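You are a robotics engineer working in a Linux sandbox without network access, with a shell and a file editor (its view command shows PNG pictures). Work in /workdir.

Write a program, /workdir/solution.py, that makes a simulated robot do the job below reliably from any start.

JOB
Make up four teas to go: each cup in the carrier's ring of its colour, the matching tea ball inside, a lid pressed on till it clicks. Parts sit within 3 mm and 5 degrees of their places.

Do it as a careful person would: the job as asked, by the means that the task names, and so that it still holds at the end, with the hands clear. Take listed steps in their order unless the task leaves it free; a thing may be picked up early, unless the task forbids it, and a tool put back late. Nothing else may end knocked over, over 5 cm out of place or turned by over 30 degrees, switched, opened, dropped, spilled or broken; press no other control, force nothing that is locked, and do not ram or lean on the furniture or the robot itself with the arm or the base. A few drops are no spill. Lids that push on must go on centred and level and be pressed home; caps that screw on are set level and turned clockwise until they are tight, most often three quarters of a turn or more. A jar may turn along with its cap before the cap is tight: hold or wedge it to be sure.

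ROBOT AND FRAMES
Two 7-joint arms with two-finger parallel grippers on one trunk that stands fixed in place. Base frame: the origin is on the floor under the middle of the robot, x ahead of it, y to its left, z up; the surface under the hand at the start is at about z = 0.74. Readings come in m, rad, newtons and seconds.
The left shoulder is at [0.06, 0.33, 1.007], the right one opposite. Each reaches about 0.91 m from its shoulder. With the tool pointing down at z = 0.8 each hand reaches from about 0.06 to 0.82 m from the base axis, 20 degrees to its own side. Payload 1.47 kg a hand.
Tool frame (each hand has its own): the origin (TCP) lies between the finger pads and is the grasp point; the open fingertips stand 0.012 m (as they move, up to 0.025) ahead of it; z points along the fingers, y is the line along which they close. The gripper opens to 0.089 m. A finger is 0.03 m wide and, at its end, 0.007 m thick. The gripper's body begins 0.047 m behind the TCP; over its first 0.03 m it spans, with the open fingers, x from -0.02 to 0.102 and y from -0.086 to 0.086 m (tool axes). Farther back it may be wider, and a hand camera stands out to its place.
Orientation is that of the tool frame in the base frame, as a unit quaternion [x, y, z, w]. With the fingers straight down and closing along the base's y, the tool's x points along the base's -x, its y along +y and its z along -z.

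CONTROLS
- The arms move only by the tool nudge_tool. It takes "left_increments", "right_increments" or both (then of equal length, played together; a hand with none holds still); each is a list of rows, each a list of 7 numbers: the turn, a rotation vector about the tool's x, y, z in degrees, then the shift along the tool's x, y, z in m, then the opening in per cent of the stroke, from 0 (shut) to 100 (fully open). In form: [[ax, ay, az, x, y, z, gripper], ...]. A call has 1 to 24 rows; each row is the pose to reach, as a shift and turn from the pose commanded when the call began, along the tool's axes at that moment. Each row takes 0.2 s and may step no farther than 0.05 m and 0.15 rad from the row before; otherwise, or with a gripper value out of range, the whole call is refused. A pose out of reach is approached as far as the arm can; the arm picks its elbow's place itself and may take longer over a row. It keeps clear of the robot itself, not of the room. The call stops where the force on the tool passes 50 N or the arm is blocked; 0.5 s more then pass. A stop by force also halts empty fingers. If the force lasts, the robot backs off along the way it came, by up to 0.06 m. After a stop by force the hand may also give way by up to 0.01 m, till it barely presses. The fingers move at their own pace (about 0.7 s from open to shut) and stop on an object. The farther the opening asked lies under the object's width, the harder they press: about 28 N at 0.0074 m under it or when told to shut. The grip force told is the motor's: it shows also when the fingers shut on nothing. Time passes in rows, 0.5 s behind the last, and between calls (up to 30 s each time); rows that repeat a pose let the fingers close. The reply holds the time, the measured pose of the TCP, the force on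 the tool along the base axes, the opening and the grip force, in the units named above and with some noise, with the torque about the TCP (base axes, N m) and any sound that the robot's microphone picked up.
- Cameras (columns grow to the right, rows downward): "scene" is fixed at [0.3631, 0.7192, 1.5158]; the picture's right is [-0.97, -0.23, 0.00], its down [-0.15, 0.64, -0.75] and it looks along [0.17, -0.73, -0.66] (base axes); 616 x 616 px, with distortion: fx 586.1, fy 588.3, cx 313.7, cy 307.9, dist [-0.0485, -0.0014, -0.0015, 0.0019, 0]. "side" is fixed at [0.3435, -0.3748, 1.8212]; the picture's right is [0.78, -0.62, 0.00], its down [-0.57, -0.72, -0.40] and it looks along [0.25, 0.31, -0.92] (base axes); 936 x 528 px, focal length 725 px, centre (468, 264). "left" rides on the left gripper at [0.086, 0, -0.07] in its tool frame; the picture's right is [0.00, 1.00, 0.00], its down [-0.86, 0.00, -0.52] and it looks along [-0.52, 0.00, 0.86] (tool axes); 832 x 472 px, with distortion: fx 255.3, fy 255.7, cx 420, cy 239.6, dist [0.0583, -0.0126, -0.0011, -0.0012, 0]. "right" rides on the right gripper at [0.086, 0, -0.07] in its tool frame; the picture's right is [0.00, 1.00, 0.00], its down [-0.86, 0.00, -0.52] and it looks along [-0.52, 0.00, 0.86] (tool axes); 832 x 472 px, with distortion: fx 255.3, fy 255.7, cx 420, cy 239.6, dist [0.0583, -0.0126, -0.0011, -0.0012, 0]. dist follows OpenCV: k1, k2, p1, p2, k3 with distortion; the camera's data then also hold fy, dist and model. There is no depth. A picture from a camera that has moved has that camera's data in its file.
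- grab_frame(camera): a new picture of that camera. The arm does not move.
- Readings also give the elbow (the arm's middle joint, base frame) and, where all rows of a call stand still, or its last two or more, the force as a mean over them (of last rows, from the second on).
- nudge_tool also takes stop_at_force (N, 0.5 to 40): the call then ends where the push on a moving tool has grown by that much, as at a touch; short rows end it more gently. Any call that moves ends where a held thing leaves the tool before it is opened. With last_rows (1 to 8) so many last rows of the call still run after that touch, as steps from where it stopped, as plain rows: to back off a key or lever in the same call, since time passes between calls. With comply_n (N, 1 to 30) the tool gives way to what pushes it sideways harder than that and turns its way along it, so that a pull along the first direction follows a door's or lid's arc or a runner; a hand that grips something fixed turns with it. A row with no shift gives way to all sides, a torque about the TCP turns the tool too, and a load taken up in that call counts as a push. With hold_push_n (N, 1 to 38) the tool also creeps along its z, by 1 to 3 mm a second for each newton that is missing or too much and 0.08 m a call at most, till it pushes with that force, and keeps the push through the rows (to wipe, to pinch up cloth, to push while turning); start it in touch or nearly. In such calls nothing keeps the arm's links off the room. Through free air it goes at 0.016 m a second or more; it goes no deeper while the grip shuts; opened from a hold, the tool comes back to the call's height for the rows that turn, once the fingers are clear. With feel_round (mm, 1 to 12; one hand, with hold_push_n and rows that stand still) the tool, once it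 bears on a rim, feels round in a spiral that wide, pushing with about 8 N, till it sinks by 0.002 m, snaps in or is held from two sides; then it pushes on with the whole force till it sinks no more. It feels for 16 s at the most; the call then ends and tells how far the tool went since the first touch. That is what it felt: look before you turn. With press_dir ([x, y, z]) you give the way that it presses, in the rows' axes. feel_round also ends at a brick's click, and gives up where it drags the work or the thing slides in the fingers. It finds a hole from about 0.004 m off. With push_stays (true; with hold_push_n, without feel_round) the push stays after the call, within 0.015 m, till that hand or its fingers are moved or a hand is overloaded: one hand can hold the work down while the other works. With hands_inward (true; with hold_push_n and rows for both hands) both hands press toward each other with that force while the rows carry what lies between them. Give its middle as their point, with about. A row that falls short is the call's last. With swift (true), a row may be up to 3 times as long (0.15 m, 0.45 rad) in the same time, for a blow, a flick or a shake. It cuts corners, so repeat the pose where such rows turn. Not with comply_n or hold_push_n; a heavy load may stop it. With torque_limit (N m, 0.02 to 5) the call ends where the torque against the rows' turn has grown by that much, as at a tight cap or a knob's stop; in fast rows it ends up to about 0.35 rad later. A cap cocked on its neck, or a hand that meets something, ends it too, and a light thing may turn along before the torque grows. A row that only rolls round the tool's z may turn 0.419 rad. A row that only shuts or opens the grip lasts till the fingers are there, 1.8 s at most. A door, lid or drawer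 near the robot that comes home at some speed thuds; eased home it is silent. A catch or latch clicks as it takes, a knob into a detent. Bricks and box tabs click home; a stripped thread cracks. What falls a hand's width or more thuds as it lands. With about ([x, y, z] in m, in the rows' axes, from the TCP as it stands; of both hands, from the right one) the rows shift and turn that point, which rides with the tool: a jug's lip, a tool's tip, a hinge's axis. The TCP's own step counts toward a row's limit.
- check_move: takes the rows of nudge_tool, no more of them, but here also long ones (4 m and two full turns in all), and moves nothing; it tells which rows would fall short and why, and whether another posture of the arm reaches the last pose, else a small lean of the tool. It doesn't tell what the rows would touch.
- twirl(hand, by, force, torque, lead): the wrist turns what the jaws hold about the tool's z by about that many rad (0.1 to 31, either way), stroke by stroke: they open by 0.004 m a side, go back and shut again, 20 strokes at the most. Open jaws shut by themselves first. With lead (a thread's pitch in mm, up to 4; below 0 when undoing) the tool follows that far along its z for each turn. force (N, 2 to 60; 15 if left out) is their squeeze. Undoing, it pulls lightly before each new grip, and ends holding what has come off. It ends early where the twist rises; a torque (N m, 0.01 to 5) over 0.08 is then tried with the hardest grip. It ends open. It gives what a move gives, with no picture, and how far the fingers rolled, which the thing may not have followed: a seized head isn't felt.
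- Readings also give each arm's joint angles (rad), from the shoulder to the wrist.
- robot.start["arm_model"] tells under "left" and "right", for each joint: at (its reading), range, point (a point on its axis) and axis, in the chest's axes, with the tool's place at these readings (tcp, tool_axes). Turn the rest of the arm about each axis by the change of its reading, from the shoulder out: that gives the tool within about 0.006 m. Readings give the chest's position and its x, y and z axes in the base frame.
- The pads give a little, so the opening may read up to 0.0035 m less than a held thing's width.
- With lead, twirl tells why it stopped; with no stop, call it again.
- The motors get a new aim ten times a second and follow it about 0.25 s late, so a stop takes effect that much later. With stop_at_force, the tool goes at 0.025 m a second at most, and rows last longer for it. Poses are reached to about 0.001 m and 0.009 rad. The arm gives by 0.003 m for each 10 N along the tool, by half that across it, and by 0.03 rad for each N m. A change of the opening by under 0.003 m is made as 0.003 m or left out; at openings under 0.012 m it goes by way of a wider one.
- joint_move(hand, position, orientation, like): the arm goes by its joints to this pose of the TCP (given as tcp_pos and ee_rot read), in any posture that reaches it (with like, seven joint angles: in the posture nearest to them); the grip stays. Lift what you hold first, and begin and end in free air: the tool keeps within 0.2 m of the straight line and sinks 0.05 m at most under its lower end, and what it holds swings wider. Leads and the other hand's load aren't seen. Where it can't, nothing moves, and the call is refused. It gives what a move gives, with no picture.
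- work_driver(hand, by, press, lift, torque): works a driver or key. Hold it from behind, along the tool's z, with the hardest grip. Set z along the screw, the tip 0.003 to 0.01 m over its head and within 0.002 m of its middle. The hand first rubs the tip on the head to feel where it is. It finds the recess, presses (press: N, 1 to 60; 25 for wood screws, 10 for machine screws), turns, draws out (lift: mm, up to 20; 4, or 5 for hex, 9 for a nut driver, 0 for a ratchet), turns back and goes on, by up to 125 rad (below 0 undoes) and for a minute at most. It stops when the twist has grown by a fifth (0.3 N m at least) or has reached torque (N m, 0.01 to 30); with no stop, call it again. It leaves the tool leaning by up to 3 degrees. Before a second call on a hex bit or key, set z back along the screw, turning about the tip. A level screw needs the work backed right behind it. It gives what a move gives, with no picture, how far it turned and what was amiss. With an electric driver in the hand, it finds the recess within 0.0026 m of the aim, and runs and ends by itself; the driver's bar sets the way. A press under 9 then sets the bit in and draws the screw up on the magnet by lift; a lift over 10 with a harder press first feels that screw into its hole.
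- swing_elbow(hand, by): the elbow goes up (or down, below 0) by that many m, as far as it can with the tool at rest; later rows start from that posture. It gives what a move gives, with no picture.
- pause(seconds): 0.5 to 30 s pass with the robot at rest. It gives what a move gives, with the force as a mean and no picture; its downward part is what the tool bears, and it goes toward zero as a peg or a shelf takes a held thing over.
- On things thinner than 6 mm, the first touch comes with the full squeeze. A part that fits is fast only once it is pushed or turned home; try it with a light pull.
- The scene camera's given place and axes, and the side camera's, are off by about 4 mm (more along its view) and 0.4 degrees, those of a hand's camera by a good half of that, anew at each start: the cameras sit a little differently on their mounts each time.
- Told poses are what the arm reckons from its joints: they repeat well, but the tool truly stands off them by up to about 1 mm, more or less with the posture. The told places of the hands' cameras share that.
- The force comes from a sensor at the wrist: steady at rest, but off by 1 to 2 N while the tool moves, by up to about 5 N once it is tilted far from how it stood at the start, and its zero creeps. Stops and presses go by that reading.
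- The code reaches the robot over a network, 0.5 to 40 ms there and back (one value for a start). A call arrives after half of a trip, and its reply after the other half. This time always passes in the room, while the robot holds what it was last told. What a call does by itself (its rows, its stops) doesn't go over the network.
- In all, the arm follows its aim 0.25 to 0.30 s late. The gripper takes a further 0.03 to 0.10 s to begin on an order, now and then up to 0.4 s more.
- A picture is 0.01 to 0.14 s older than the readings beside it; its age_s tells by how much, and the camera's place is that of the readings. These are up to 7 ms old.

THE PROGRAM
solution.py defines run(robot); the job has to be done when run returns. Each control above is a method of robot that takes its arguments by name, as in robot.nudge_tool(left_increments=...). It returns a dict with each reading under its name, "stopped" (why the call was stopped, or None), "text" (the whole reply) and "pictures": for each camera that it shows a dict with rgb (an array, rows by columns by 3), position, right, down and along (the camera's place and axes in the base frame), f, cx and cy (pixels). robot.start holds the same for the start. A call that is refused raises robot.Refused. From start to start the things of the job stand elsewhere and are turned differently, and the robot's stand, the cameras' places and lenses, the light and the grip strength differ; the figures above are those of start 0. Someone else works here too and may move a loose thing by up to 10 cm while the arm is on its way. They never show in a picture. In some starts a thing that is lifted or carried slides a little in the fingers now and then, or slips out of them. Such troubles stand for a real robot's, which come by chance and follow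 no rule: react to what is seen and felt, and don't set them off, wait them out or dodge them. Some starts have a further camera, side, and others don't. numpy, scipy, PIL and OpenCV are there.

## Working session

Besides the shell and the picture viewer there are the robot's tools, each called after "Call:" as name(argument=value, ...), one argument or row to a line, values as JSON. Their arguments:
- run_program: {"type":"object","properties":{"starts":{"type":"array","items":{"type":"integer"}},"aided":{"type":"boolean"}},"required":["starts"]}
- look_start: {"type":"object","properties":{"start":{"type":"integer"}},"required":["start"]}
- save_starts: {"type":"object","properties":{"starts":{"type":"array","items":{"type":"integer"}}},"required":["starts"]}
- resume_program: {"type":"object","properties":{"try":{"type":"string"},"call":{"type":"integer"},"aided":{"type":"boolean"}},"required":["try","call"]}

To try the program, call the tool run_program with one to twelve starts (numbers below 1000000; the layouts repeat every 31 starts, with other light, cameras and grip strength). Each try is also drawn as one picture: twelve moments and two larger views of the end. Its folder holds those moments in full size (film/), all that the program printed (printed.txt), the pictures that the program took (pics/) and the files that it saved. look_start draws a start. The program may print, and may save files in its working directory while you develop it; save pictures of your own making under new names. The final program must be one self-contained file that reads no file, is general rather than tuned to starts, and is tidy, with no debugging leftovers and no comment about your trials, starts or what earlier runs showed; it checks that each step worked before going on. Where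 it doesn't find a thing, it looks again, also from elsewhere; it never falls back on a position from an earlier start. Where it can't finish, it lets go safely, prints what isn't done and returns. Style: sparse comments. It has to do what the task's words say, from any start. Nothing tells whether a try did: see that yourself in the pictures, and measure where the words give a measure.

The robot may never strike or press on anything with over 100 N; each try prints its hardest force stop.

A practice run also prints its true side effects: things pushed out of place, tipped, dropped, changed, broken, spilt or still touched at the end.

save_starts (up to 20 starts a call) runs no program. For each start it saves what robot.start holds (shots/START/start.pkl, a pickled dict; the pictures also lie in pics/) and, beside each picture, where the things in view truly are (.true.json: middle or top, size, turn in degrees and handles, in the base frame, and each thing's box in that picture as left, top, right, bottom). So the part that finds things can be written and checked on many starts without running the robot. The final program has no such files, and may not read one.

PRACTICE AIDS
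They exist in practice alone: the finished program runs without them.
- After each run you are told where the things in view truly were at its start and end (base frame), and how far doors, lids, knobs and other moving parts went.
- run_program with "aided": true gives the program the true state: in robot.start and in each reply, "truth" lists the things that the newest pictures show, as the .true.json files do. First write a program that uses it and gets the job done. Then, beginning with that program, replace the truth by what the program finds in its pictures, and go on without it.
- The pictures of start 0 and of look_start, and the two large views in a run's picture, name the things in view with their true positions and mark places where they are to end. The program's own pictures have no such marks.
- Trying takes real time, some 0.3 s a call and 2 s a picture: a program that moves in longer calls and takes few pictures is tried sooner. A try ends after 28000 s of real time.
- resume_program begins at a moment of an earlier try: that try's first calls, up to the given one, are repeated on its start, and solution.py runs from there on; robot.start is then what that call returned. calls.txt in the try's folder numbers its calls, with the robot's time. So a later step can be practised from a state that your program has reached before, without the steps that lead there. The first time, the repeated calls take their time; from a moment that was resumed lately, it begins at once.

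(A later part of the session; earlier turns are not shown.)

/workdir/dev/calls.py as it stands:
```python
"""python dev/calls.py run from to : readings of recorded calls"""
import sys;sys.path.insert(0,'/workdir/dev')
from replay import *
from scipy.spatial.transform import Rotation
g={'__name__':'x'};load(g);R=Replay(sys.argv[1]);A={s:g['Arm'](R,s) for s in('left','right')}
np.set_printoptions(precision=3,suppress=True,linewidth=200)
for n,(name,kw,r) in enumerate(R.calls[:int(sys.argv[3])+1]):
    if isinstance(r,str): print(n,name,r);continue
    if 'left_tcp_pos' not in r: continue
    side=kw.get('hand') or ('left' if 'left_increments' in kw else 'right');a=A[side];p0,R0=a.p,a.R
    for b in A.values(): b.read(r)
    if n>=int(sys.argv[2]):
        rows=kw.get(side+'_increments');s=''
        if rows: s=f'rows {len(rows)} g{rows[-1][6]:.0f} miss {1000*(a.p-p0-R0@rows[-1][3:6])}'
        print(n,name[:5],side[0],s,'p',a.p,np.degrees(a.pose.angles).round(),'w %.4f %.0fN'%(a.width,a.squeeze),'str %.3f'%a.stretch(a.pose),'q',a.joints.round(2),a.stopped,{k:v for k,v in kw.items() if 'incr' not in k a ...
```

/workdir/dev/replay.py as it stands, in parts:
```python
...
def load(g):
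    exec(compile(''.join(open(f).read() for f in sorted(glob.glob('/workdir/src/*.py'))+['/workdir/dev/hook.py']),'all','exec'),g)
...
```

```bash
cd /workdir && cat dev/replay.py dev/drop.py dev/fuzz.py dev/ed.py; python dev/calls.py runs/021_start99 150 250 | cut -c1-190
```

```text
"""replay a recorded run with the present sources: python dev/replay.py run [upto]"""
import sys,os,glob,pickle,numpy as np
from PIL import Image
class Diverged(BaseException): pass
class Replay:
    class Refused(Exception): pass
    def __init__(s,run,upto=10**9):
        f=open(run+'/rec.pkl','rb');s.calls=[];s.upto=upto
        while True:
            try: s.calls.append(pickle.load(f))
            except EOFError: break
        s.start=s.calls[0][2];s.n=0;s.truth=None;s.time=0
        for k,p in s.start['pictures'].items():
            if os.path.exists(f'{run}/pics/000_{k}.png'): p['rgb']=np.array(Image.open(f'{run}/pics/000_{k}.png').convert('RGB'))
        files=[f for f in sorted(glob.glob(run+'/pics/*.png'),key=lambda f:int(os.path.basename(f).split('_')[0])) if '/000_' not in f]
        for n,k,r in s.calls:
            if n=='grab_frame' and files: r['file']=files.pop(0)
    def __getattr__(s,name):
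        def call(**kw):
            s.n+=1
            if s.n>=len(s.calls) or s.n>s.upto or s.calls[s.n][0]!=name: raise Diverged(f'call {s.n}: {name}')
            r=s.calls[s.n][2]
            if isinstance(r,str): raise s.Refused(r)
            s.truth=r.get('truth');s.time=r.get('time',s.time)
            if name=='grab_frame':
                r=dict(r);r['pictures']={k:dict(p,rgb=np.array(Image.open(r['file']).convert('RGB'))) for k,p in r['pictures'].items()}
            return r
        return call
def load(g):
    exec(compile(''.join(open(f).read() for f in sorted(glob.glob('/workdir/src/*.py'))+['/workdir/dev/hook.py']),'all','exec'),g)
def replay(run,upto=10**9,log=None,g=None):
    if g is None: g={'__name__':'x'};load(g)
    g['LOG']=log or open(os.devnull,'w');R=Replay(run,upto);g['instrument'](R);job=g['Job'](R);job.views=[]
    f=g['World'].observe;f=getattr(f,'orig',f)
    def obs(w,v): job.views.append(v);v.n=R.n;v.truth=R.truth;return f(w,v)
    obs.orig=f;g['World'].observe=obs
    try: job.run()
    except (Diverged,g["Trouble"]) as e: print('stopped at',e,file=g['LOG'])
    return job,g
if __name__=='__main__': replay(sys.argv[1],int(sys.argv[2]) if len(sys.argv)>2 else 10**9,sys.stdout)


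# ---------------------------------------------------------------- dev: let parts fall on purpose
DROP_KINDS=("cup","ball","lid");DROP_P=0.5
_rng=None;_dropped=set();_follow=Arm.follow
def follow(arm,poses,**o):
    global _rng
    poses=list(poses)
    if _rng is None:_rng=np.random.default_rng(int(abs(arm.robot.start['left_tcp_pos'][0]*1e4+arm.robot.start['right_tcp_pos'][1]*1e6)))
    t=arm.held and arm.held.thing
    if t and sys._getframe(2).f_code.co_name=='travel' and t.kind in DROP_KINDS:
        key=(t.kind,t.colour if t.kind!='lid' else sum(x.kind=='lid' and bool(x.seat) for x in JOB.world.things))
        if key not in _dropped:
            _dropped.add(key)
            if _rng.random()<DROP_P:
                k=int(_rng.integers(1,max(2,min(20,len(poses)-2))));poses=(poses+poses[-1:]*3)[:k+3];pc=100*arm.opening/STROKE;wide=100*min(STROKE,arm.width+0.02)/STROKE
                rows=[[*np.degrees(turn_of(arm.R.T@p.R)).tolist(),*((p.p-arm.p)@arm.R).tolist(),pc if i<k else wide] for i,p in enumerate(poses)]
                arm.read(arm.robot.nudge_tool(**{f"{arm.side}_increments":rows}));arm.stand(3);at=held_at(arm.held,poses[k]).foot
                arm.robot.pause(seconds=1.5)
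                T=arm.robot.grab_frame(camera='scene').get('truth') or [];T=T+(arm.robot.grab_frame(camera=arm.side).get('truth') or [])
                q=true_of(T,t.placed(at*[1,1,0]+TABLE*UP))
                note(f'DROPPED {t} from {at.round(3)} (carrier gap {JOB.world.carrier.distance((at*[1,1,0]+0.75*UP)[None])[0]:.3f}) ->',q and (q['centre'],q['tilt'],q['foot_top_z']))
                return "the held thing left the tool"
    return _follow(arm,poses,**o)
Arm.follow=follow
_init=Job.__init__
def init(j,r):
    global JOB;JOB=j;_init(j,r)
Job.__init__=init
"""kinematic dry run of the planner on random layouts: python dev/fuzz.py from to"""
import sys;sys.path.insert(0,'/workdir/dev')
from data import *
import time,io,contextlib
def layout(seed):
    r=np.random.default_rng(seed)
    car=Carrier(r.choice([.605,.605,.605,.655,.705]),r.choice([-.05,0,0,.05,.05,.1,.15]),0,{RED:(1,1),YELLOW:(1,-1),GREEN:(-1,1),BLUE:(-1,-1)})
    card=Card(car.origin[0]+r.uniform(.15,.26),car.origin[1]+r.uniform(-.08,.08),deg(r.uniform(-7,7)))
    th=[]
    for kind in KINDS:
        for c in COLOURS:
            while True:
                p=car.origin+r.uniform(-.5,.5,3)*[1,1,0]+TABLE*UP
                if apart(p,car.origin)>.49 or p[0]<.29 or min(np.hypot(p[0]-.06,abs(p[1])-.33),9)>.88: continue
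                q=(p+.002*UP)[None];R=RADIUS[kind]
                own=card.to_own(p)
                if car.distance(q)[0]-R<.022 or card.distance(q)[0]-R<.03 or (own[0]>0 and abs(own[1])<CARD_HALF+.03): continue
                if any(apart(p,t.foot)-R-RADIUS[t.kind]<.02 for t in th): continue
                th.append(Thing(kind,WHITE if kind=='lid' else c,p));break
    return th,car,card
class V:
    def __init__(s,job,arm): s.found=set(job.world.obstacles());s.origin=arm.pose.to_world(CAMERA)
def setpose(a,p): a.pose=p;a.p=p.p;a.R=p.R
class Rob:
    start=START
    class Refused(Exception):pass
    def pause(s,**k):pass
def dry(seed,lay=None):
    job=Job(Rob());W=job.world;W.things,W.carrier,W.card=lay or layout(seed);W.bare[:]=(GRID[...,0]>.3)&(GRID[...,0]<1)&(abs(GRID[...,1])<.65);W.looks[:]=3
    rep={'gap':1,'where':None,'strain':0,'steps':[]}
    def follow(arm,poses,**o):
        for p in poses:
            if arm.stretch(p)>MAX_STRETCH+.003: rep['steps'].append('overreach '+sys._getframe(2).f_code.co_name)
            setpose(arm,p);arm.width=arm.held.grasp.jaws.width if arm.held else arm.opening
            rep['strain']=max(rep['strain'],arm.strain(p))
            gap=W.card.distance(p.to_world(hand_points(round(arm.width,3)))).min()
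            if gap<rep['gap']: rep['gap']=gap;rep['where']=sys._getframe(2).f_code.co_name+' '+sys._getframe(3).f_code.co_name
        if arm.held:
            c=arm.carried();arm.held.thing.foot=c.foot;arm.held.thing.axis=c.axis
    def stand(arm,rows,**o): arm.heard.append('snap')
    Arm.follow=follow;Arm.stand=stand;Arm.raise_elbow=lambda a:None;Arm.gripping=property(lambda a:True);Arm.twisted=property(lambda a:False)
    job.look=lambda arm,survey=False:V(job,arm)
    job.survey=lambda:[job.park(a) for a in job.arms]
    job.search=lambda found,*a,**k:found()
    for a in job.arms: a.stopped=None
    out=io.StringIO()
    with contextlib.redirect_stdout(out):
        try: job.run()
        except Trouble as t: print('gave up',t)
    return job,rep,out.getvalue()
if __name__=='__main__':
    for seed in range(int(sys.argv[1]),int(sys.argv[2])):
        t0=time.time();job,rep,out=dry(seed);nd=[(k,s) for k in KINDS for s in COLOURS if not job.is_done(k,s)]
        print(seed,'OK' if not nd else 'FAIL',sum(job.attempts.values()),'gap %.3f'%rep['gap'],rep['where'] if rep['gap']<.004 else '','strain %.2f'%rep['strain'],set(rep['steps']) or '',dict(Counter(out.splitlines())) or '',[(str(t),t.foot[:2].round(3).tolist(),job.world.card.to_own(t.foot)[:2].round(3).tolist()) for t in job.world.things if not t.seat and (t.kind!='lid' or 'lid' in out)],'%.0fs'%(time.time()-t0),flush=True)
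def sub(f,*pairs):
    f='/workdir/src/'+f if '/' not in f else f;s=open(f).read()
    for a,b in pairs:
        assert s.count(a)==1,(s.count(a),a)
        s=s.replace(a,b)
    open(f,'w').write(s)
def between(f,a,b,new):
    f='/workdir/src/'+f if '/' not in f else f;s=open(f).read();i=s.index(a);j=s.index(b,i+1) if b else len(s)
    open(f,'w').write(s[:i]+new+s[j:])
150 nudge r rows 3 g57 miss [-0.6 -0.2 -1.3] p [ 0.746 -0.437  0.832] [171.  22.  -0.] w 0.0548 8N str 0.531 q [ 0.07  0.7  -0.26  1.62  0.31  0.48 -0.2 ] None 
151 nudge r rows 21 g57 miss [0.497 0.435 0.499] p [0.753 0.002 0.861] [182.  22.  -0.] w 0.0548 8N str 0.616 q [ 0.65  0.97 -0.29  1.04  0.08  0.8   0.45] None 
153 nudge r rows 2 g57 miss [-0.165  0.205 -0.118] p [0.751 0.003 0.856] [181.  22.   1.] w 0.0548 9N str 0.613 q [ 0.65  0.96 -0.28  1.06  0.09  0.78  0.45] None 
154 nudge r rows 4 g57 miss [ 0.036 -1.098  0.082] p [0.751 0.002 0.828] [181.  22.   0.] w 0.0548 9N str 0.611 q [ 0.65  1.   -0.28  1.09  0.08  0.72  0.46] None {'stop_at_force': 2.5}
155 nudge r rows 2 g57 miss [ 0.535  0.304 -0.718] p [0.752 0.003 0.825] [181.  22.  -0.] w 0.0548 8N str 0.613 q [ 0.65  1.01 -0.29  1.07  0.08  0.74  0.46] None 
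156 nudge r rows 2 g57 miss [-0.565  0.604  0.682] p [0.751 0.003 0.827] [181.  22.   0.] w 0.0548 9N str 0.611 q [ 0.65  1.   -0.28  1.09  0.08  0.72  0.46] None 
157 nudge r rows 3 g57 miss [ 0.435 -0.496  2.982] p [0.752 0.002 0.817] [182.  22.   1.] w 0.0548 9N str 0.612 q [ 0.64  1.02 -0.28  1.08  0.09  0.72  0.45] stopped in row 3 (right hand): t
158 nudge r rows 3 g86 miss [0.1 0.  0. ] p [0.752 0.002 0.817] [182.  22.   1.] w 0.0760 0N str 0.612 q [ 0.64  1.02 -0.28  1.08  0.09  0.72  0.45] None 
159 nudge r rows 4 g86 miss [-0.5  0.1  0.1] p [0.751 0.002 0.87 ] [182.  22.   1.] w 0.0760 0N str 0.615 q [ 0.64  0.95 -0.28  1.05  0.08  0.82  0.45] None 
160 nudge r rows 5 g100 miss [-0.215 -0.271 -0.851] p [0.692 0.001 0.896] [182.  18.  -0.] w 0.0888 0N str 0.582 q [ 0.72  0.73 -0.29  1.32  0.06  0.83  0.47] None 
162 nudge r rows 6 g90 miss [ 0.622 -0.201  0.529] p [ 0.732 -0.142  0.853] [196.  15.  -0.] w 0.0800 0N str 0.565 q [ 0.39  0.72 -0.15  1.43  0.14  0.74 -0.09] None 
164 nudge r rows 5 g90 miss [ 0.257  0.389 -0.771] p [ 0.732 -0.141  0.811] [196.  15.  -0.] w 0.0800 0N str 0.561 q [ 0.38  0.78 -0.14  1.45  0.15  0.65 -0.08] None {'stop_at_force': 4}
166 nudge r rows 3 g57 miss [-0.4  0.1  1.6] p [ 0.731 -0.141  0.813] [196.  15.   0.] w 0.0548 8N str 0.560 q [ 0.38  0.78 -0.14  1.46  0.15  0.65 -0.08] None 
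167 nudge r rows 3 g57 miss [ 0.5  0.1 -0.5] p [ 0.732 -0.141  0.832] [196.  15.   0.] w 0.0548 9N str 0.561 q [ 0.38  0.75 -0.14  1.45  0.15  0.69 -0.08] None 
168 nudge r rows 12 g57 miss [-0.181 -0.098  0.1  ] p [0.655 0.098 0.861] [198.  15.   0.] w 0.0548 8N str 0.603 q [ 0.75  0.87 -0.18  1.16  0.06  0.88  0.32] None 
170 nudge r rows 2 g57 miss [-0.616  0.163 -0.175] p [0.655 0.098 0.856] [198.  15.  -0.] w 0.0548 8N str 0.602 q [ 0.76  0.87 -0.18  1.16  0.05  0.86  0.32] None 
171 nudge r rows 4 g57 miss [-0.016 -0.238  0.525] p [0.656 0.098 0.828] [198.  15.  -0.] w 0.0548 8N str 0.600 q [ 0.75  0.91 -0.17  1.18  0.05  0.81  0.32] None {'stop_at_force': 2.5}
172 nudge r rows 2 g57 miss [ 0.285 -0.238  0.225] p [0.656 0.098 0.826] [198.  15.  -0.] w 0.0548 8N str 0.601 q [ 0.75  0.92 -0.17  1.17  0.06  0.82  0.32] None 
173 nudge r rows 2 g57 miss [ 0.285 -0.438  0.025] p [0.656 0.098 0.826] [198.  15.  -0.] w 0.0548 8N str 0.601 q [ 0.75  0.92 -0.17  1.17  0.06  0.82  0.32] None 
174 nudge r rows 3 g57 miss [0.185 1.262 2.925] p [0.656 0.099 0.817] [198.  15.  -0.] w 0.0548 8N str 0.602 q [ 0.75  0.94 -0.17  1.17  0.05  0.81  0.32] stopped in row 3 (right hand): the 
175 nudge r rows 3 g86 miss [0.  0.  0.1] p [0.656 0.099 0.817] [198.  15.  -0.] w 0.0760 0N str 0.602 q [ 0.75  0.93 -0.17  1.17  0.05  0.81  0.32] None 
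176 nudge r rows 4 g86 miss [-0.4  0.  -0.1] p [0.656 0.099 0.87 ] [198.  15.  -0.] w 0.0760 0N str 0.606 q [ 0.75  0.87 -0.17  1.12  0.04  0.91  0.32] None 
177 nudge r rows 5 g100 miss [ 0.236 -0.565 -0.351] p [0.6   0.08  0.896] [198.  18.  -0.] w 0.0888 0N str 0.544 q [ 0.84  0.58 -0.2   1.56 -0.01  0.72  0.38] None 
179 nudge r rows 15 g100 miss [-0.9  0.2 -1.2] p [ 0.439 -0.46   0.989] [161.  -0.   0.] w 0.0888 0N str 0.398 q [ 0.4  -0.31 -0.66  2.22 -0.2   1.18  0.17] None 
180 nudge l rows 10 g90 miss [-0.085 -0.237 -0.234] p [0.752 0.508 0.852] [194.   8.  -0.] w 0.0800 0N str 0.610 q [ 2.46 -1.05 -2.32  1.06 -0.76  1.17  0.31] None 
182 nudge l rows 5 g90 miss [-0.379  0.686  0.366] p [0.75  0.509 0.812] [195.   8.  -0.] w 0.0800 0N str 0.605 q [ 2.45 -1.09 -2.33  1.1  -0.8   1.09  0.34] None {'stop_at_force': 4}
184 nudge l rows 3 g57 miss [ 0.3 -0.1  1.7] p [0.75  0.509 0.814] [194.   8.  -0.] w 0.0548 9N str 0.605 q [ 2.45 -1.09 -2.33  1.1  -0.8   1.09  0.34] None 
185 nudge l rows 3 g57 miss [-0.3 -0.2 -1.3] p [0.75  0.508 0.833] [195.   8.  -0.] w 0.0548 8N str 0.606 q [ 2.45 -1.07 -2.32  1.09 -0.79  1.13  0.33] None 
186 nudge l rows 24 g57 miss [ 0.837 -0.293 -1.803] p [0.657 0.002 0.86 ] [181.   8.   0.] w 0.0548 9N str 0.584 q [ 3.05 -1.06 -2.05  1.24 -1.04  1.27  1.  ] None 
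188 nudge l rows 2 g57 miss [ 0.081  0.301 -0.683] p [0.656 0.003 0.857] [181.   9.  -2.] w 0.0548 9N str 0.573 q [ 3.   -1.05 -2.03  1.32 -1.05  1.2   1.02] None 
189 nudge l rows 4 g57 miss [-0.017 -0.795  0.517] p [0.656 0.002 0.83 ] [181.   9.  -3.] w 0.0548 9N str 0.568 q [ 2.99 -1.09 -2.05  1.35 -1.08  1.14  1.05] None {'stop_at_force': 2.5}
190 nudge l rows 2 g57 miss [-0.317  0.606 -0.483] p [0.656 0.004 0.827] [181.   9.  -3.] w 0.0548 8N str 0.569 q [ 2.99 -1.09 -2.05  1.34 -1.08  1.15  1.04] None 
191 nudge l rows 2 g57 miss [ 0.483  0.106 -0.183] p [0.657 0.003 0.827] [181.   9.  -2.] w 0.0548 8N str 0.569 q [ 3.   -1.09 -2.06  1.33 -1.08  1.15  1.04] None 
192 nudge l rows 3 g57 miss [-0.117 -0.796  2.117] p [0.656 0.002 0.817] [181.   9.  -3.] w 0.0548 8N str 0.567 q [ 3.   -1.1  -2.07  1.35 -1.1   1.13  1.06] stopped in row 3 (left hand): th
193 nudge l rows 3 g86 miss [ 0.  -0.1  0. ] p [0.656 0.002 0.817] [181.   9.  -3.] w 0.0760 0N str 0.567 q [ 3.   -1.1  -2.07  1.35 -1.1   1.13  1.06] None 
194 nudge l rows 4 g86 miss [-0.7 -0.4 -0.2] p [0.656 0.002 0.87 ] [181.  10.  -3.] w 0.0760 0N str 0.572 q [ 2.99 -1.04 -2.01  1.32 -1.05  1.21  1.03] None 
195 swing l  p [0.656 0.002 0.87 ] [181.  10.  -3.] w 0.0760 0N str 0.572 q [ 3.05 -0.95 -2.17  1.33 -0.9   1.13  0.98] None {'hand': 'left', 'by': 0.2}
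196 nudge l rows 5 g100 miss [ 0.066  0.743 -0.551] p [0.598 0.008 0.896] [176.  18.  -0.] w 0.0888 0N str 0.496 q [ 2.88 -0.69 -2.09  1.74 -0.97  0.94  1.08] None 
198 nudge l rows 13 g100 miss [ 2.7 -0.2  1.6] p [0.443 0.46  0.992] [198.   0.  -0.] w 0.0888 0N str 0.401 q [ 1.11 -0.76 -1.13  2.17 -0.68  1.41  0.57] None 
199 nudge l rows 2 g100 miss [-0.1  0.5  0.1] p [0.44  0.461 0.99 ] [199.  -0.   0.] w 0.0888 0N str 0.399 q [ 1.1  -0.76 -1.12  2.18 -0.68  1.41  0.58] None 
200 nudge l rows 19 g27 miss [-0.332  0.433 -0.933] p [0.529 0.076 0.828] [92.  8. -0.] w 0.0236 0N str 0.446 q [ 2.47 -1.   -1.79  1.96 -1.02  1.06 -0.44] None 
202 nudge l rows 4 g27 miss [ 0.043 -0.608 -0.333] p [0.529 0.076 0.788] [91.  8. -0.] w 0.0236 0N str 0.442 q [ 2.51 -1.04 -1.87  1.96 -1.09  1.   -0.43] None {'stop_at_force': 4}
204 nudge l rows 3 g0 miss [0.4 0.2 0.3] p [0.529 0.076 0.788] [91.  8. -0.] w 0.0080 28N str 0.443 q [ 2.51 -1.04 -1.87  1.96 -1.09  1.   -0.43] None 
205 nudge l rows 3 g0 miss [-0.1  0.3  0.4] p [0.529 0.076 0.809] [91.  8. -0.] w 0.0080 28N str 0.444 q [ 2.49 -1.02 -1.83  1.96 -1.05  1.03 -0.44] None 
206 nudge l rows 15 g0 miss [-0.008  0.504 -0.3  ] p [0.751 0.097 0.876] [161.   8.  -0.] w 0.0080 28N str 0.628 q [ 3.07 -1.15 -2.15  0.86 -0.92  1.32  0.3 ] None 
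208 nudge l rows 2 g0 miss [ 0.629 -0.573 -0.114] p [0.752 0.099 0.872] [161.   8.  -0.] w 0.0080 28N str 0.628 q [ 3.07 -1.16 -2.15  0.86 -0.92  1.32  0.3 ] None 
209 nudge l rows 8 g0 miss [-0.471  0.427  0.086] p [0.751 0.1   0.809] [161.   8.  -0.] w 0.0080 28N str 0.620 q [ 3.02 -1.25 -2.12  0.95 -1.02  1.22  0.35] None {'stop_at_force': 2.5}
210 nudge l rows 2 g0 miss [ 0.429  0.027 -0.014] p [0.752 0.099 0.807] [161.   8.  -0.] w 0.0080 28N str 0.621 q [ 3.02 -1.25 -2.12  0.94 -1.02  1.22  0.35] None 
211 nudge l rows 3 g0 miss [-0.071  0.027  2.186] p [0.751 0.099 0.797] [161.   8.  -0.] w 0.0080 28N str 0.620 q [ 3.02 -1.26 -2.13  0.95 -1.03  1.2   0.36] stopped in row 3 (left hand): th
212 nudge l rows 3 g15 miss [ 0.   0.  -0.1] p [0.751 0.099 0.797] [161.   8.  -0.] w 0.0124 0N str 0.620 q [ 3.02 -1.26 -2.13  0.95 -1.03  1.2   0.36] None 
213 nudge l rows 5 g15 miss [-0.2  0.6 -0.1] p [0.751 0.1   0.87 ] [161.   8.  -0.] w 0.0124 0N str 0.626 q [ 3.04 -1.18 -2.08  0.87 -0.99  1.34  0.32] None 
214 swing l  p [0.751 0.1   0.87 ] [161.   8.  -0.] w 0.0124 0N str 0.626 q [ 3.04 -1.18 -2.08  0.87 -0.99  1.33  0.32] None {'hand': 'left', 'by': 0.2}
215 nudge l rows 5 g100 miss [ 0.117  0.009 -0.051] p [0.697 0.118 0.897] [162.  18.   0.] w 0.0888 0N str 0.532 q [ 2.64 -0.93 -1.96  1.55 -1.06  1.    0.56] None 
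217 nudge l rows 12 g100 miss [ 0.5  0.7 -0.2] p [0.441 0.461 0.99 ] [199.  -0.  -0.] w 0.0888 0N str 0.399 q [ 1.11 -0.78 -1.13  2.17 -0.7   1.42  0.59] None 
218 nudge l rows 14 g27 miss [ 0.195  0.693 -2.432] p [0.567 0.024 0.826] [161.  14.  -0.] w 0.0236 0N str 0.463 q [ 2.79 -0.77 -2.09  1.88 -1.03  0.82  0.87] None 
220 nudge l rows 2 g27 miss [0.1   0.186 0.368] p [0.567 0.024 0.829] [161.  14.   0.] w 0.0236 0N str 0.461 q [ 2.79 -0.76 -2.09  1.89 -1.03  0.81  0.88] None 
221 nudge l rows 5 g27 miss [-0.7    0.186 -0.332] p [0.566 0.024 0.788] [161.  14.  -0.] w 0.0236 0N str 0.460 q [ 2.84 -0.83 -2.16  1.88 -1.11  0.77  0.93] None {'stop_at_force': 4}
223 nudge l rows 3 g0 miss [-0.2 -0.5  0.1] p [0.566 0.024 0.789] [161.  14.  -0.] w 0.0076 28N str 0.461 q [ 2.84 -0.83 -2.16  1.88 -1.11  0.77  0.93] None 
224 nudge l rows 3 g0 miss [0.6 0.4 0.1] p [0.566 0.024 0.809] [161.  14.  -0.] w 0.0076 28N str 0.462 q [ 2.82 -0.79 -2.14  1.88 -1.05  0.79  0.89] None 
225 nudge l rows 12 g0 miss [-25.352   1.508   1.017] p [0.726 0.003 0.878] [160.  14.   0.] w 0.0076 27N str 0.614 q [ 3.06 -1.4  -1.57  0.97 -1.56  1.46  0.56] None 
226 nudge l rows 3 g0 miss [-24.852   2.208   1.017] p [0.726 0.004 0.878] [160.  14.   0.] w 0.0076 28N str 0.614 q [ 3.06 -1.4  -1.57  0.98 -1.56  1.46  0.56] None 
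227 nudge l rows 3 g0 miss [-23.652   2.908   0.017] p [0.727 0.005 0.877] [160.  14.   0.] w 0.0076 28N str 0.615 q [ 3.06 -1.4  -1.58  0.97 -1.56  1.45  0.55] None 
228 nudge l rows 1 g0 miss [-0.1  0.5 -3.8] p [0.727 0.005 0.886] [160.  14.   0.] w 0.0076 27N str 0.616 q [ 3.07 -1.39 -1.57  0.96 -1.55  1.47  0.55] None 
229 nudge l rows 14 g0 miss [-0.28  -0.253 -1.583] p [0.467 0.131 0.817] [160.  14.  -0.] w 0.0076 28N str 0.321 q [ 2.13 -1.37 -1.51  2.39 -1.6   1.34  1.06] None 
231 nudge l rows 2 g0 miss [-0.174 -0.236  0.917] p [0.467 0.131 0.815] [160.  14.  -0.] w 0.0076 27N str 0.321 q [ 2.13 -1.37 -1.52  2.39 -1.61  1.34  1.06] None 
232 nudge l rows 4 g0 miss [ 0.726 -0.036  3.217] p [0.468 0.131 0.789] [160.  14.  -0.] w 0.0076 28N str 0.322 q [ 2.14 -1.38 -1.59  2.38 -1.66  1.3   1.06] stopped in row 4 (left hand): th
233 nudge l rows 3 g15 miss [ 0.2  0.1 -0.1] p [0.468 0.131 0.789] [160.  14.  -0.] w 0.0136 0N str 0.322 q [ 2.14 -1.38 -1.59  2.38 -1.66  1.3   1.06] None 
234 nudge l rows 6 g15 miss [-0.2  0.1  0. ] p [0.468 0.131 0.87 ] [160.  14.  -0.] w 0.0136 0N str 0.333 q [ 2.12 -1.31 -1.38  2.35 -1.45  1.4   1.02] None 
235 swing l  p [0.468 0.131 0.87 ] [160.  14.  -0.] w 0.0136 0N str 0.334 q [ 1.93 -0.35 -1.48  2.44 -0.68  0.6   0.61] None {'hand': 'left', 'by': 0.2}
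236 nudge l rows 11 g15 miss [ 0.2 -0.1  0.9] p [0.44  0.46  0.991] [199.   0.  -0.] w 0.0136 0N str 0.399 q [ 1.06 -0.72 -1.11  2.18 -0.65  1.38  0.55] None 
237 nudge l rows 11 g27 miss [-1.185  0.359 -1.565] p [0.468 0.131 0.827] [154.  16.   0.] w 0.0244 0N str 0.315 q [ 2.2  -0.33 -1.81  2.48 -0.8   0.41  0.59] None 
239 nudge l rows 4 g27 miss [ 0.413 -0.599 -1.065] p [0.469 0.131 0.788] [154.  16.  -0.] w 0.0244 0N str 0.315 q [ 2.46 -0.4  -2.12  2.46 -1.02  0.34  0.75] None {'stop_at_force': 4}
241 nudge l rows 3 g0 miss [ 0.5 -0.1  1.1] p [0.469 0.131 0.789] [154.  16.  -0.] w 0.0076 27N str 0.315 q [ 2.45 -0.4  -2.11  2.46 -1.01  0.34  0.74] None 
242 nudge l rows 3 g0 miss [-0.9  1.  -1.2] p [0.468 0.132 0.808] [154.  16.  -0.] w 0.0076 28N str 0.315 q [ 2.33 -0.36 -1.97  2.47 -0.9   0.37  0.66] None 
243 nudge l rows 16 g0 miss [-13.18    7.28    1.103] p [0.739 0.009 0.878] [161.  16.  -0.] w 0.0076 27N str 0.616 q [ 3.06 -1.34 -1.7   0.96 -1.44  1.35  0.54] None 
244 nudge l rows 2 g0 miss [-11.78    7.58    1.303] p [0.741 0.009 0.878] [160.  16.  -0.] w 0.0076 28N str 0.617 q [ 3.06 -1.42 -1.54  0.95 -1.61  1.44  0.53] None 
245 nudge l rows 2 g0 miss [-11.68    7.88    1.203] p [0.741 0.009 0.878] [160.  16.  -0.] w 0.0076 28N str 0.617 q [ 3.06 -1.42 -1.54  0.95 -1.61  1.44  0.53] None 
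246 nudge l rows 1 g0 miss [-0.3  0.2 -4.1] p [0.741 0.009 0.886] [160.  16.  -0.] w 0.0076 28N str 0.618 q [ 3.06 -1.39 -1.58  0.94 -1.56  1.42  0.53] None 
247 nudge l rows 17 g0 miss [-0.601 -1.261 -0.497] p [0.408 0.159 0.819] [160.  16.   0.] w 0.0076 28N str 0.247 q [ 1.92 -1.41 -1.45  2.64 -1.64  1.35  1.11] None 
249 nudge l rows 2 g0 miss [ 0.101 -0.155 -0.097] p [0.409 0.16  0.814] [160.  16.   0.] w 0.0076 28N str 0.249 q [ 1.92 -1.4  -1.46  2.63 -1.65  1.35  1.11] None 
250 nudge l rows 4 g0 miss [ 0.601 -0.555  3.203] p [0.41  0.16  0.789] [160.  16.   0.] w 0.0076 28N str 0.249 q [ 1.93 -1.4  -1.55  2.63 -1.72  1.31  1.13] stopped in row 4 (left hand): th
```

```bash
cd /workdir && cat > dev/flips.py <<'E'
import sys,pickle,glob,numpy as np
np.set_printoptions(precision=2,suppress=True,linewidth=200)
for d in sys.argv[1:]:
    try: f=open(d+'/rec.pkl','rb')
    except: continue
    C=[]
    while True:
        try:C.append(pickle.load(f))
        except EOFError:break
    out=[];mx=0
    for s in('left','right'):
        prev=None;tw=False
        for n,(name,kw,r) in enumerate(C):
            if isinstance(r,str) or s+'_tcp_pos' not in r: continue
            q=np.array(r[s+'_joint angles']);p=np.array(r[s+'_tcp_pos']);mx=max(mx,abs(q[0]))
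            t=np.abs(q[[0,2,4]]).max()>1.83
            if t and not tw: out.append(f'   {s[0]} {n} {name[:5]} from p{prev[1]} q{prev[0][:6]} to p{p} q{q[:6]}')
            tw=t;prev=(q,p)
    print(d,len(C),'max q1',mx,'swings',sum(c[0]=='swing_elbow' for c in C),'jm',sum(c[0]=='joint_move' for c in C));print('\n'.join(out)) if out else 0
E
python dev/flips.py runs/017* runs/018* runs/019* runs/020* runs/021*
```

```text
runs/017_start31 282 max q1 2.421 swings 1 jm 1
   l 89 nudge from p[0.45 0.14 0.85] q[-1.37 -0.21  1.8   2.33  0.29  0.78] to p[0.45 0.14 0.81] q[-1.55 -0.33  2.01  2.36  0.48  0.69]
   r 18 nudge from p[ 0.56 -0.3   1.  ] q[-0.33 -0.29  0.45  2.55  0.52  0.13] to p[ 0.63 -0.03  0.9 ] q[-2.16 -0.82  2.34  1.25  0.58  1.3 ]
runs/017_start41 284 max q1 1.41 swings 0 jm 0
runs/017_start42 364 max q1 1.288 swings 1 jm 0
runs/017_start43 295 max q1 2.527 swings 1 jm 2
   l 26 nudge from p[0.44 0.46 0.99] q[-1.19 -0.34  0.77  2.21  0.26  1.19] to p[ 0.51 -0.17  0.85] q[-1.88 -0.97  2.38  1.14  0.64  1.26]
   r 24 nudge from p[ 0.61 -0.03  0.9 ] q[-0.22  1.02  1.25  1.31 -0.95  1.45] to p[ 0.44 -0.46  0.99] q[-2.08  0.72  2.03  2.19 -0.65  1.37]
runs/017_start44 272 max q1 1.134 swings 1 jm 0
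runs/017_start45 310 max q1 2.489 swings 1 jm 2
   l 32 nudge from p[0.44 0.46 0.99] q[-1.21 -0.35  0.79  2.21  0.26  1.19] to p[ 0.45 -0.04  0.85] q[-1.54 -0.6   2.16  1.87  0.59  1.  ]
   r 18 nudge from p[ 0.56 -0.3   1.  ] q[-0.52 -0.31  0.65  2.53  0.69  0.16] to p[0.58 0.07 0.9 ] q[-1.95 -0.91  2.2   1.2   0.71  1.36]
runs/018_start46 263 max q1 2.545 swings 1 jm 2
   l 48 nudge from p[0.36 0.2  0.96] q[-0.54 -1.15  0.9   2.69  0.84  1.14] to p[0.66 0.35 0.96] q[-2.14 -0.55  1.93  1.84  0.71  0.87]
   l 57 nudge from p[0.44 0.46 0.99] q[-1.55 -0.54  1.03  2.2   0.48  1.27] to p[0.66 0.33 0.95] q[-2.05 -0.66  1.85  1.81  0.7   0.9 ]
   l 115 nudge from p[0.44 0.46 0.99] q[-1.53 -0.53  1.02  2.2   0.47  1.26] to p[0.66 0.33 0.96] q[-2.06 -0.64  1.87  1.81  0.68  0.9 ]
   l 120 nudge from p[0.36 0.2  0.96] q[-0.64 -1.29  0.94  2.68  0.95  1.26] to p[0.66 0.35 0.96] q[-2.06 -0.73  1.75  1.82  0.94  1.  ]
   l 128 nudge from p[0.44 0.46 0.99] q[-1.72 -0.7   1.11  2.18  0.63  1.37] to p[0.76 0.04 0.85] q[-2.33 -1.22  2.11  0.88  1.04  1.17]
   r 18 nudge from p[ 0.56 -0.3   1.  ] q[-0.34 -0.29  0.45  2.54  0.51  0.15] to p[ 0.58 -0.03  0.9 ] q[-1.96 -0.68  2.25  1.54  0.56  1.19]
runs/018_start47 313 max q1 2.162 swings 0 jm 1
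   l 53 nudge from p[0.66 0.35 0.96] q[-0.98  0.45  1.07  1.85 -0.56  0.81] to p[0.36 0.2  0.96] q[-2.11  0.82  2.64  2.75 -0.66  0.98]
runs/018_start48 370 max q1 2.524 swings 0 jm 2
   l 48 nudge from p[0.36 0.2  0.96] q[-0.52 -1.12  0.89  2.7   0.81  1.11] to p[0.66 0.35 0.96] q[-2.15 -0.52  1.95  1.85  0.67  0.85]
   l 59 nudge from p[0.44 0.46 0.99] q[-1.52 -0.52  1.02  2.21  0.46  1.25] to p[0.66 0.33 0.96] q[-2.06 -0.62  1.89  1.82  0.65  0.88]
   l 62 nudge from p[0.44 0.46 0.99] q[-1.49 -0.5   1.    2.2   0.43  1.25] to p[0.58 0.25 0.85] q[-1.95 -0.52  2.03  2.09  0.68  0.78]
   l 92 nudge from p[0.36 0.2  0.96] q[-0.43 -1.05  0.84  2.71  0.73  1.04] to p[0.66 0.35 0.96] q[-2.24 -0.43  2.08  1.86  0.55  0.8 ]
   l 149 nudge from p[0.44 0.46 0.99] q[-1.39 -0.43  0.93  2.21  0.36  1.22] to p[0.73 0.14 0.85] q[-2.52 -1.06  2.4   0.93  0.65  1.34]
   r 18 nudge from p[ 0.56 -0.3   1.  ] q[-0.41 -0.29  0.54  2.54  0.57  0.15] to p[ 0.58 -0.04  0.9 ] q[-1.92 -0.7   2.19  1.55  0.6   1.21]
runs/018_start49 199 max q1 2.309 swings 0 jm 1
   l 41 nudge from p[0.59 0.08 0.96] q[-0.57  0.39  1.1   1.91 -0.41  0.77] to p[0.37 0.24 0.96] q[-2.15  0.95  2.42  2.75 -0.62  0.95]
runs/018_start50 294 max q1 2.323 swings 1 jm 1
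   l 103 nudge from p[0.36 0.2  0.96] q[-0.52 -1.14  0.9   2.7   0.83  1.12] to p[0.66 0.35 0.96] q[-2.15 -0.53  1.95  1.84  0.68  0.85]
   l 134 nudge from p[0.44 0.46 0.99] q[-1.53 -0.52  1.02  2.2   0.47  1.26] to p[0.66 0.33 0.96] q[-2.05 -0.64  1.87  1.81  0.67  0.89]
   l 139 nudge from p[0.36 0.2  0.96] q[-0.65 -1.28  0.93  2.68  0.95  1.26] to p[0.66 0.35 0.96] q[-2.06 -0.73  1.74  1.82  0.93  1.  ]
   l 165 nudge from p[0.53 0.25 0.85] q[-1.71 -0.76  1.72  2.11  0.88  1.09] to p[0.53 0.25 0.81] q[-1.78 -0.8   1.83  2.13  0.95  1.02]
   l 176 swing from p[0.54 0.13 0.94] q[-1.59 -0.72  1.68  1.83  0.74  1.3 ] to p[0.54 0.13 0.94] q[-1.95 -0.29  2.26  1.87  0.24  1.1 ]
runs/019_start63 275 max q1 1.049 swings 0 jm 0
runs/019_start64 316 max q1 1.04 swings 1 jm 0
runs/019_start65 229 max q1 1.773 swings 0 jm 0
runs/019_start66 303 max q1 1.436 swings 1 jm 0
runs/019_start73 291 max q1 1.126 swings 1 jm 0
runs/019_start77 271 max q1 2.489 swings 1 jm 1
   r 18 nudge from p[ 0.56 -0.3   1.  ] q[-0.41 -0.3   0.53  2.54  0.56  0.14] to p[ 0.58 -0.03  0.9 ] q[-1.93 -0.7   2.2   1.54  0.59  1.2 ]
runs/019_start78 317 max q1 1.285 swings 0 jm 1
   l 50 nudge from p[0.93 0.26 0.83] q[-0.13  1.42  0.56  0.64 -0.93  0.32] to p[0.74 0.31 0.84] q[-0.54  0.74  0.53  1.67 -2.38  0.04]
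runs/019_start79 280 max q1 1.321 swings 1 jm 0
runs/019_start80 266 max q1 2.41 swings 1 jm 1
   l 43 nudge from p[0.6  0.13 0.9 ] q[-0.66  0.49  1.07  2.02 -0.59  0.64] to p[0.41 0.34 0.85] q[-2.08  0.46  2.03  2.61 -0.56  0.84]
runs/019_start81 273 max q1 1.628 swings 0 jm 0
runs/020_start93 7 max q1 1.033 swings 0 jm 0
runs/020_start94 736 max q1 2.658 swings 1 jm 4
   l 26 nudge from p[0.44 0.46 0.99] q[-1.12 -0.33  0.71  2.23  0.23  1.18] to p[ 0.41 -0.09  0.85] q[-1.33 -0.55  2.13  2.    0.66  0.79]
   l 51 nudge from p[0.44 0.46 0.99] q[-1.36 -0.42  0.91  2.21  0.35  1.22] to p[ 0.5  -0.05  0.85] q[-1.65 -0.75  2.16  1.68  0.69  1.1 ]
   l 307 nudge from p[0.44 0.46 0.99] q[ 1.   -0.66 -1.1   2.2  -0.59  1.33] to p[0.66 0.33 0.96] q[ 2.22 -0.52 -2.01  1.8  -0.77  0.94]
   l 331 nudge from p[0.44 0.46 0.99] q[ 0.9  -0.54 -1.04  2.2  -0.47  1.26] to p[0.74 0.48 0.96] q[ 2.33 -0.79 -2.21  1.33 -0.78  1.05]
   l 398 nudge from p[0.44 0.46 0.99] q[ 0.85 -0.49 -1.01  2.2  -0.43  1.25] to p[0.74 0.48 0.96] q[ 2.35 -0.78 -2.24  1.33 -0.75  1.04]
   l 456 nudge from p[0.44 0.46 0.99] q[ 0.9  -0.55 -1.04  2.2  -0.48  1.27] to p[0.74 0.48 0.96] q[ 2.33 -0.8  -2.19  1.32 -0.8   1.06]
   l 546 nudge from p[0.44 0.46 0.99] q[ 0.92 -0.55 -1.05  2.2  -0.5   1.28] to p[0.66 0.33 0.96] q[ 2.27 -0.46 -2.08  1.81 -0.69  0.89]
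   l 570 nudge from p[0.44 0.46 0.99] q[ 0.84 -0.5  -1.    2.21 -0.44  1.25] to p[0.74 0.48 0.95] q[ 2.35 -0.78 -2.24  1.32 -0.75  1.04]
   r 18 nudge from p[ 0.56 -0.3   1.  ] q[-0.37 -0.29  0.48  2.54  0.49  0.14] to p[0.63 0.02 0.9 ] q[-2.18 -0.93  2.35  1.05  0.62  1.37]
   r 520 nudge from p[ 0.52 -0.23  0.96] q[-0.86 -0.34  1.07  2.33  0.23  0.7 ] to p[ 0.47 -0.03  0.87] q[-1.27 -0.29  1.94  2.32  0.23  0.46]
runs/020_start97 418 max q1 1.504 swings 0 jm 0
   l 307 nudge from p[0.41 0.04 0.85] q[-0.6  -0.11  1.36  2.6   0.39  0.2 ] to p[0.41 0.04 0.81] q[-1.5  -0.17  2.33  2.57  0.81  0.09]
   r 291 nudge from p[ 0.44 -0.46  0.99] q[-1.07 -0.31  0.67  2.22  0.21  1.18] to p[0.41 0.04 0.85] q[-1.23 -0.34  2.05  2.28  0.6   0.5 ]
   r 319 nudge from p[ 0.44 -0.46  0.99] q[-0.98 -0.3   0.59  2.23  0.18  1.17] to p[0.41 0.04 0.85] q[-1.28 -0.25  2.15  2.38  0.64  0.29]
runs/020_start98 665 max q1 2.094 swings 0 jm 1
   l 164 nudge from p[0.53 0.4  0.87] q[ 1.36 -0.26 -1.56  2.45 -0.29  0.42] to p[0.57 0.28 0.87] q[ 2.09 -0.26 -2.02  2.31 -0.42  0.44]
runs/021_start100 422 max q1 2.304 swings 1 jm 1
   l 38 nudge from p[0.44 0.46 0.99] q[-1.21 -0.36  0.79  2.22  0.27  1.19] to p[ 0.4  -0.21  0.85] q[-1.54 -0.9   2.24  1.36  0.71  1.21]
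runs/021_start101 452 max q1 2.742 swings 2 jm 1
   l 104 nudge from p[0.39 0.23 0.89] q[ 0.23 -0.53  0.05  2.88  0.14  0.48] to p[0.47 0.24 0.81] q[ 2.04 -0.89 -2.11  2.03  0.11  1.17]
runs/021_start93 677 max q1 3.011 swings 4 jm 3
   l 222 nudge from p[0.39 0.05 0.91] q[-0.45 -0.48  1.18  2.51  0.72  0.62] to p[0.44 0.01 0.85] q[-1.44 -0.49  2.05  2.06  0.55  0.92]
   r 105 nudge from p[ 0.41 -0.32  0.83] q[-0.82 -0.41  0.99  2.81  0.81  0.42] to p[ 0.7  -0.    0.86] q[-2.13 -1.02  2.26  1.18  0.72  1.  ]
   r 166 nudge from p[ 0.41 -0.32  0.83] q[ 1.11 -0.52 -1.18  2.72 -0.82  0.66] to p[ 0.7  -0.1   0.86] q[ 2.96 -0.93 -2.27  1.28 -0.8   1.12]
runs/021_start94 628 max q1 2.508 swings 2 jm 2
   l 26 nudge from p[0.44 0.46 0.99] q[-1.1  -0.32  0.7   2.22  0.22  1.18] to p[ 0.41 -0.09  0.85] q[-1.35 -0.53  2.15  2.    0.64  0.78]
   l 51 nudge from p[0.44 0.46 0.99] q[-1.3  -0.39  0.85  2.22  0.32  1.21] to p[ 0.47 -0.07  0.85] q[-1.58 -0.71  2.16  1.74  0.67  1.07]
   r 18 nudge from p[ 0.56 -0.3   1.  ] q[-0.37 -0.29  0.48  2.55  0.5   0.14] to p[0.64 0.02 0.9 ] q[-2.21 -0.92  2.39  1.03  0.59  1.37]
runs/021_start96 469 max q1 2.349 swings 2 jm 2
   l 48 nudge from p[0.44 0.46 0.99] q[-1.27 -0.36  0.83  2.21  0.29  1.2 ] to p[ 0.41 -0.26  0.85] q[-1.71 -1.09  2.29  0.96  0.75  1.36]
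   l 113 nudge from p[0.36 0.03 0.83] q[-0.81 -0.35  1.63  2.48  0.65  0.58] to p[ 0.65 -0.05  0.86] q[-2.12 -1.01  2.29  1.13  0.81  1.18]
   r 451 nudge from p[ 0.56 -0.05  0.88] q[ 1.3   0.55 -0.9   1.81  0.48  0.95] to p[ 0.5  -0.05  0.9 ] q[ 1.84  0.26 -1.25  2.25  0.17  0.54]
runs/021_start99 690 max q1 3.07 swings 6 jm 2
   l 180 nudge from p[0.44 0.46 0.99] q[ 0.83 -0.5  -0.99  2.21 -0.43  1.25] to p[0.75 0.51 0.85] q[ 2.46 -1.05 -2.32  1.06 -0.76  1.17]
   l 200 nudge from p[0.44 0.46 0.99] q[ 1.1  -0.76 -1.12  2.18 -0.68  1.41] to p[0.53 0.08 0.83] q[ 2.47 -1.   -1.79  1.96 -1.02  1.06]
   l 218 nudge from p[0.44 0.46 0.99] q[ 1.11 -0.78 -1.13  2.17 -0.7   1.42] to p[0.57 0.02 0.83] q[ 2.79 -0.77 -2.09  1.88 -1.03  0.82]
   l 237 nudge from p[0.44 0.46 0.99] q[ 1.06 -0.72 -1.11  2.18 -0.65  1.38] to p[0.47 0.13 0.83] q[ 2.2  -0.33 -1.81  2.48 -0.8   0.41]
   l 273 nudge from p[0.44 0.46 0.99] q[ 1.06 -0.71 -1.11  2.18 -0.64  1.37] to p[0.54 0.12 0.83] q[ 2.57 -0.73 -2.01  1.94 -0.79  1.02]
   l 666 nudge from p[0.56 0.38 0.91] q[ 1.44 -0.23 -1.55  2.33 -0.28  0.53] to p[0.6  0.26 0.91] q[ 2.16 -0.29 -2.    2.16 -0.48  0.59]
```

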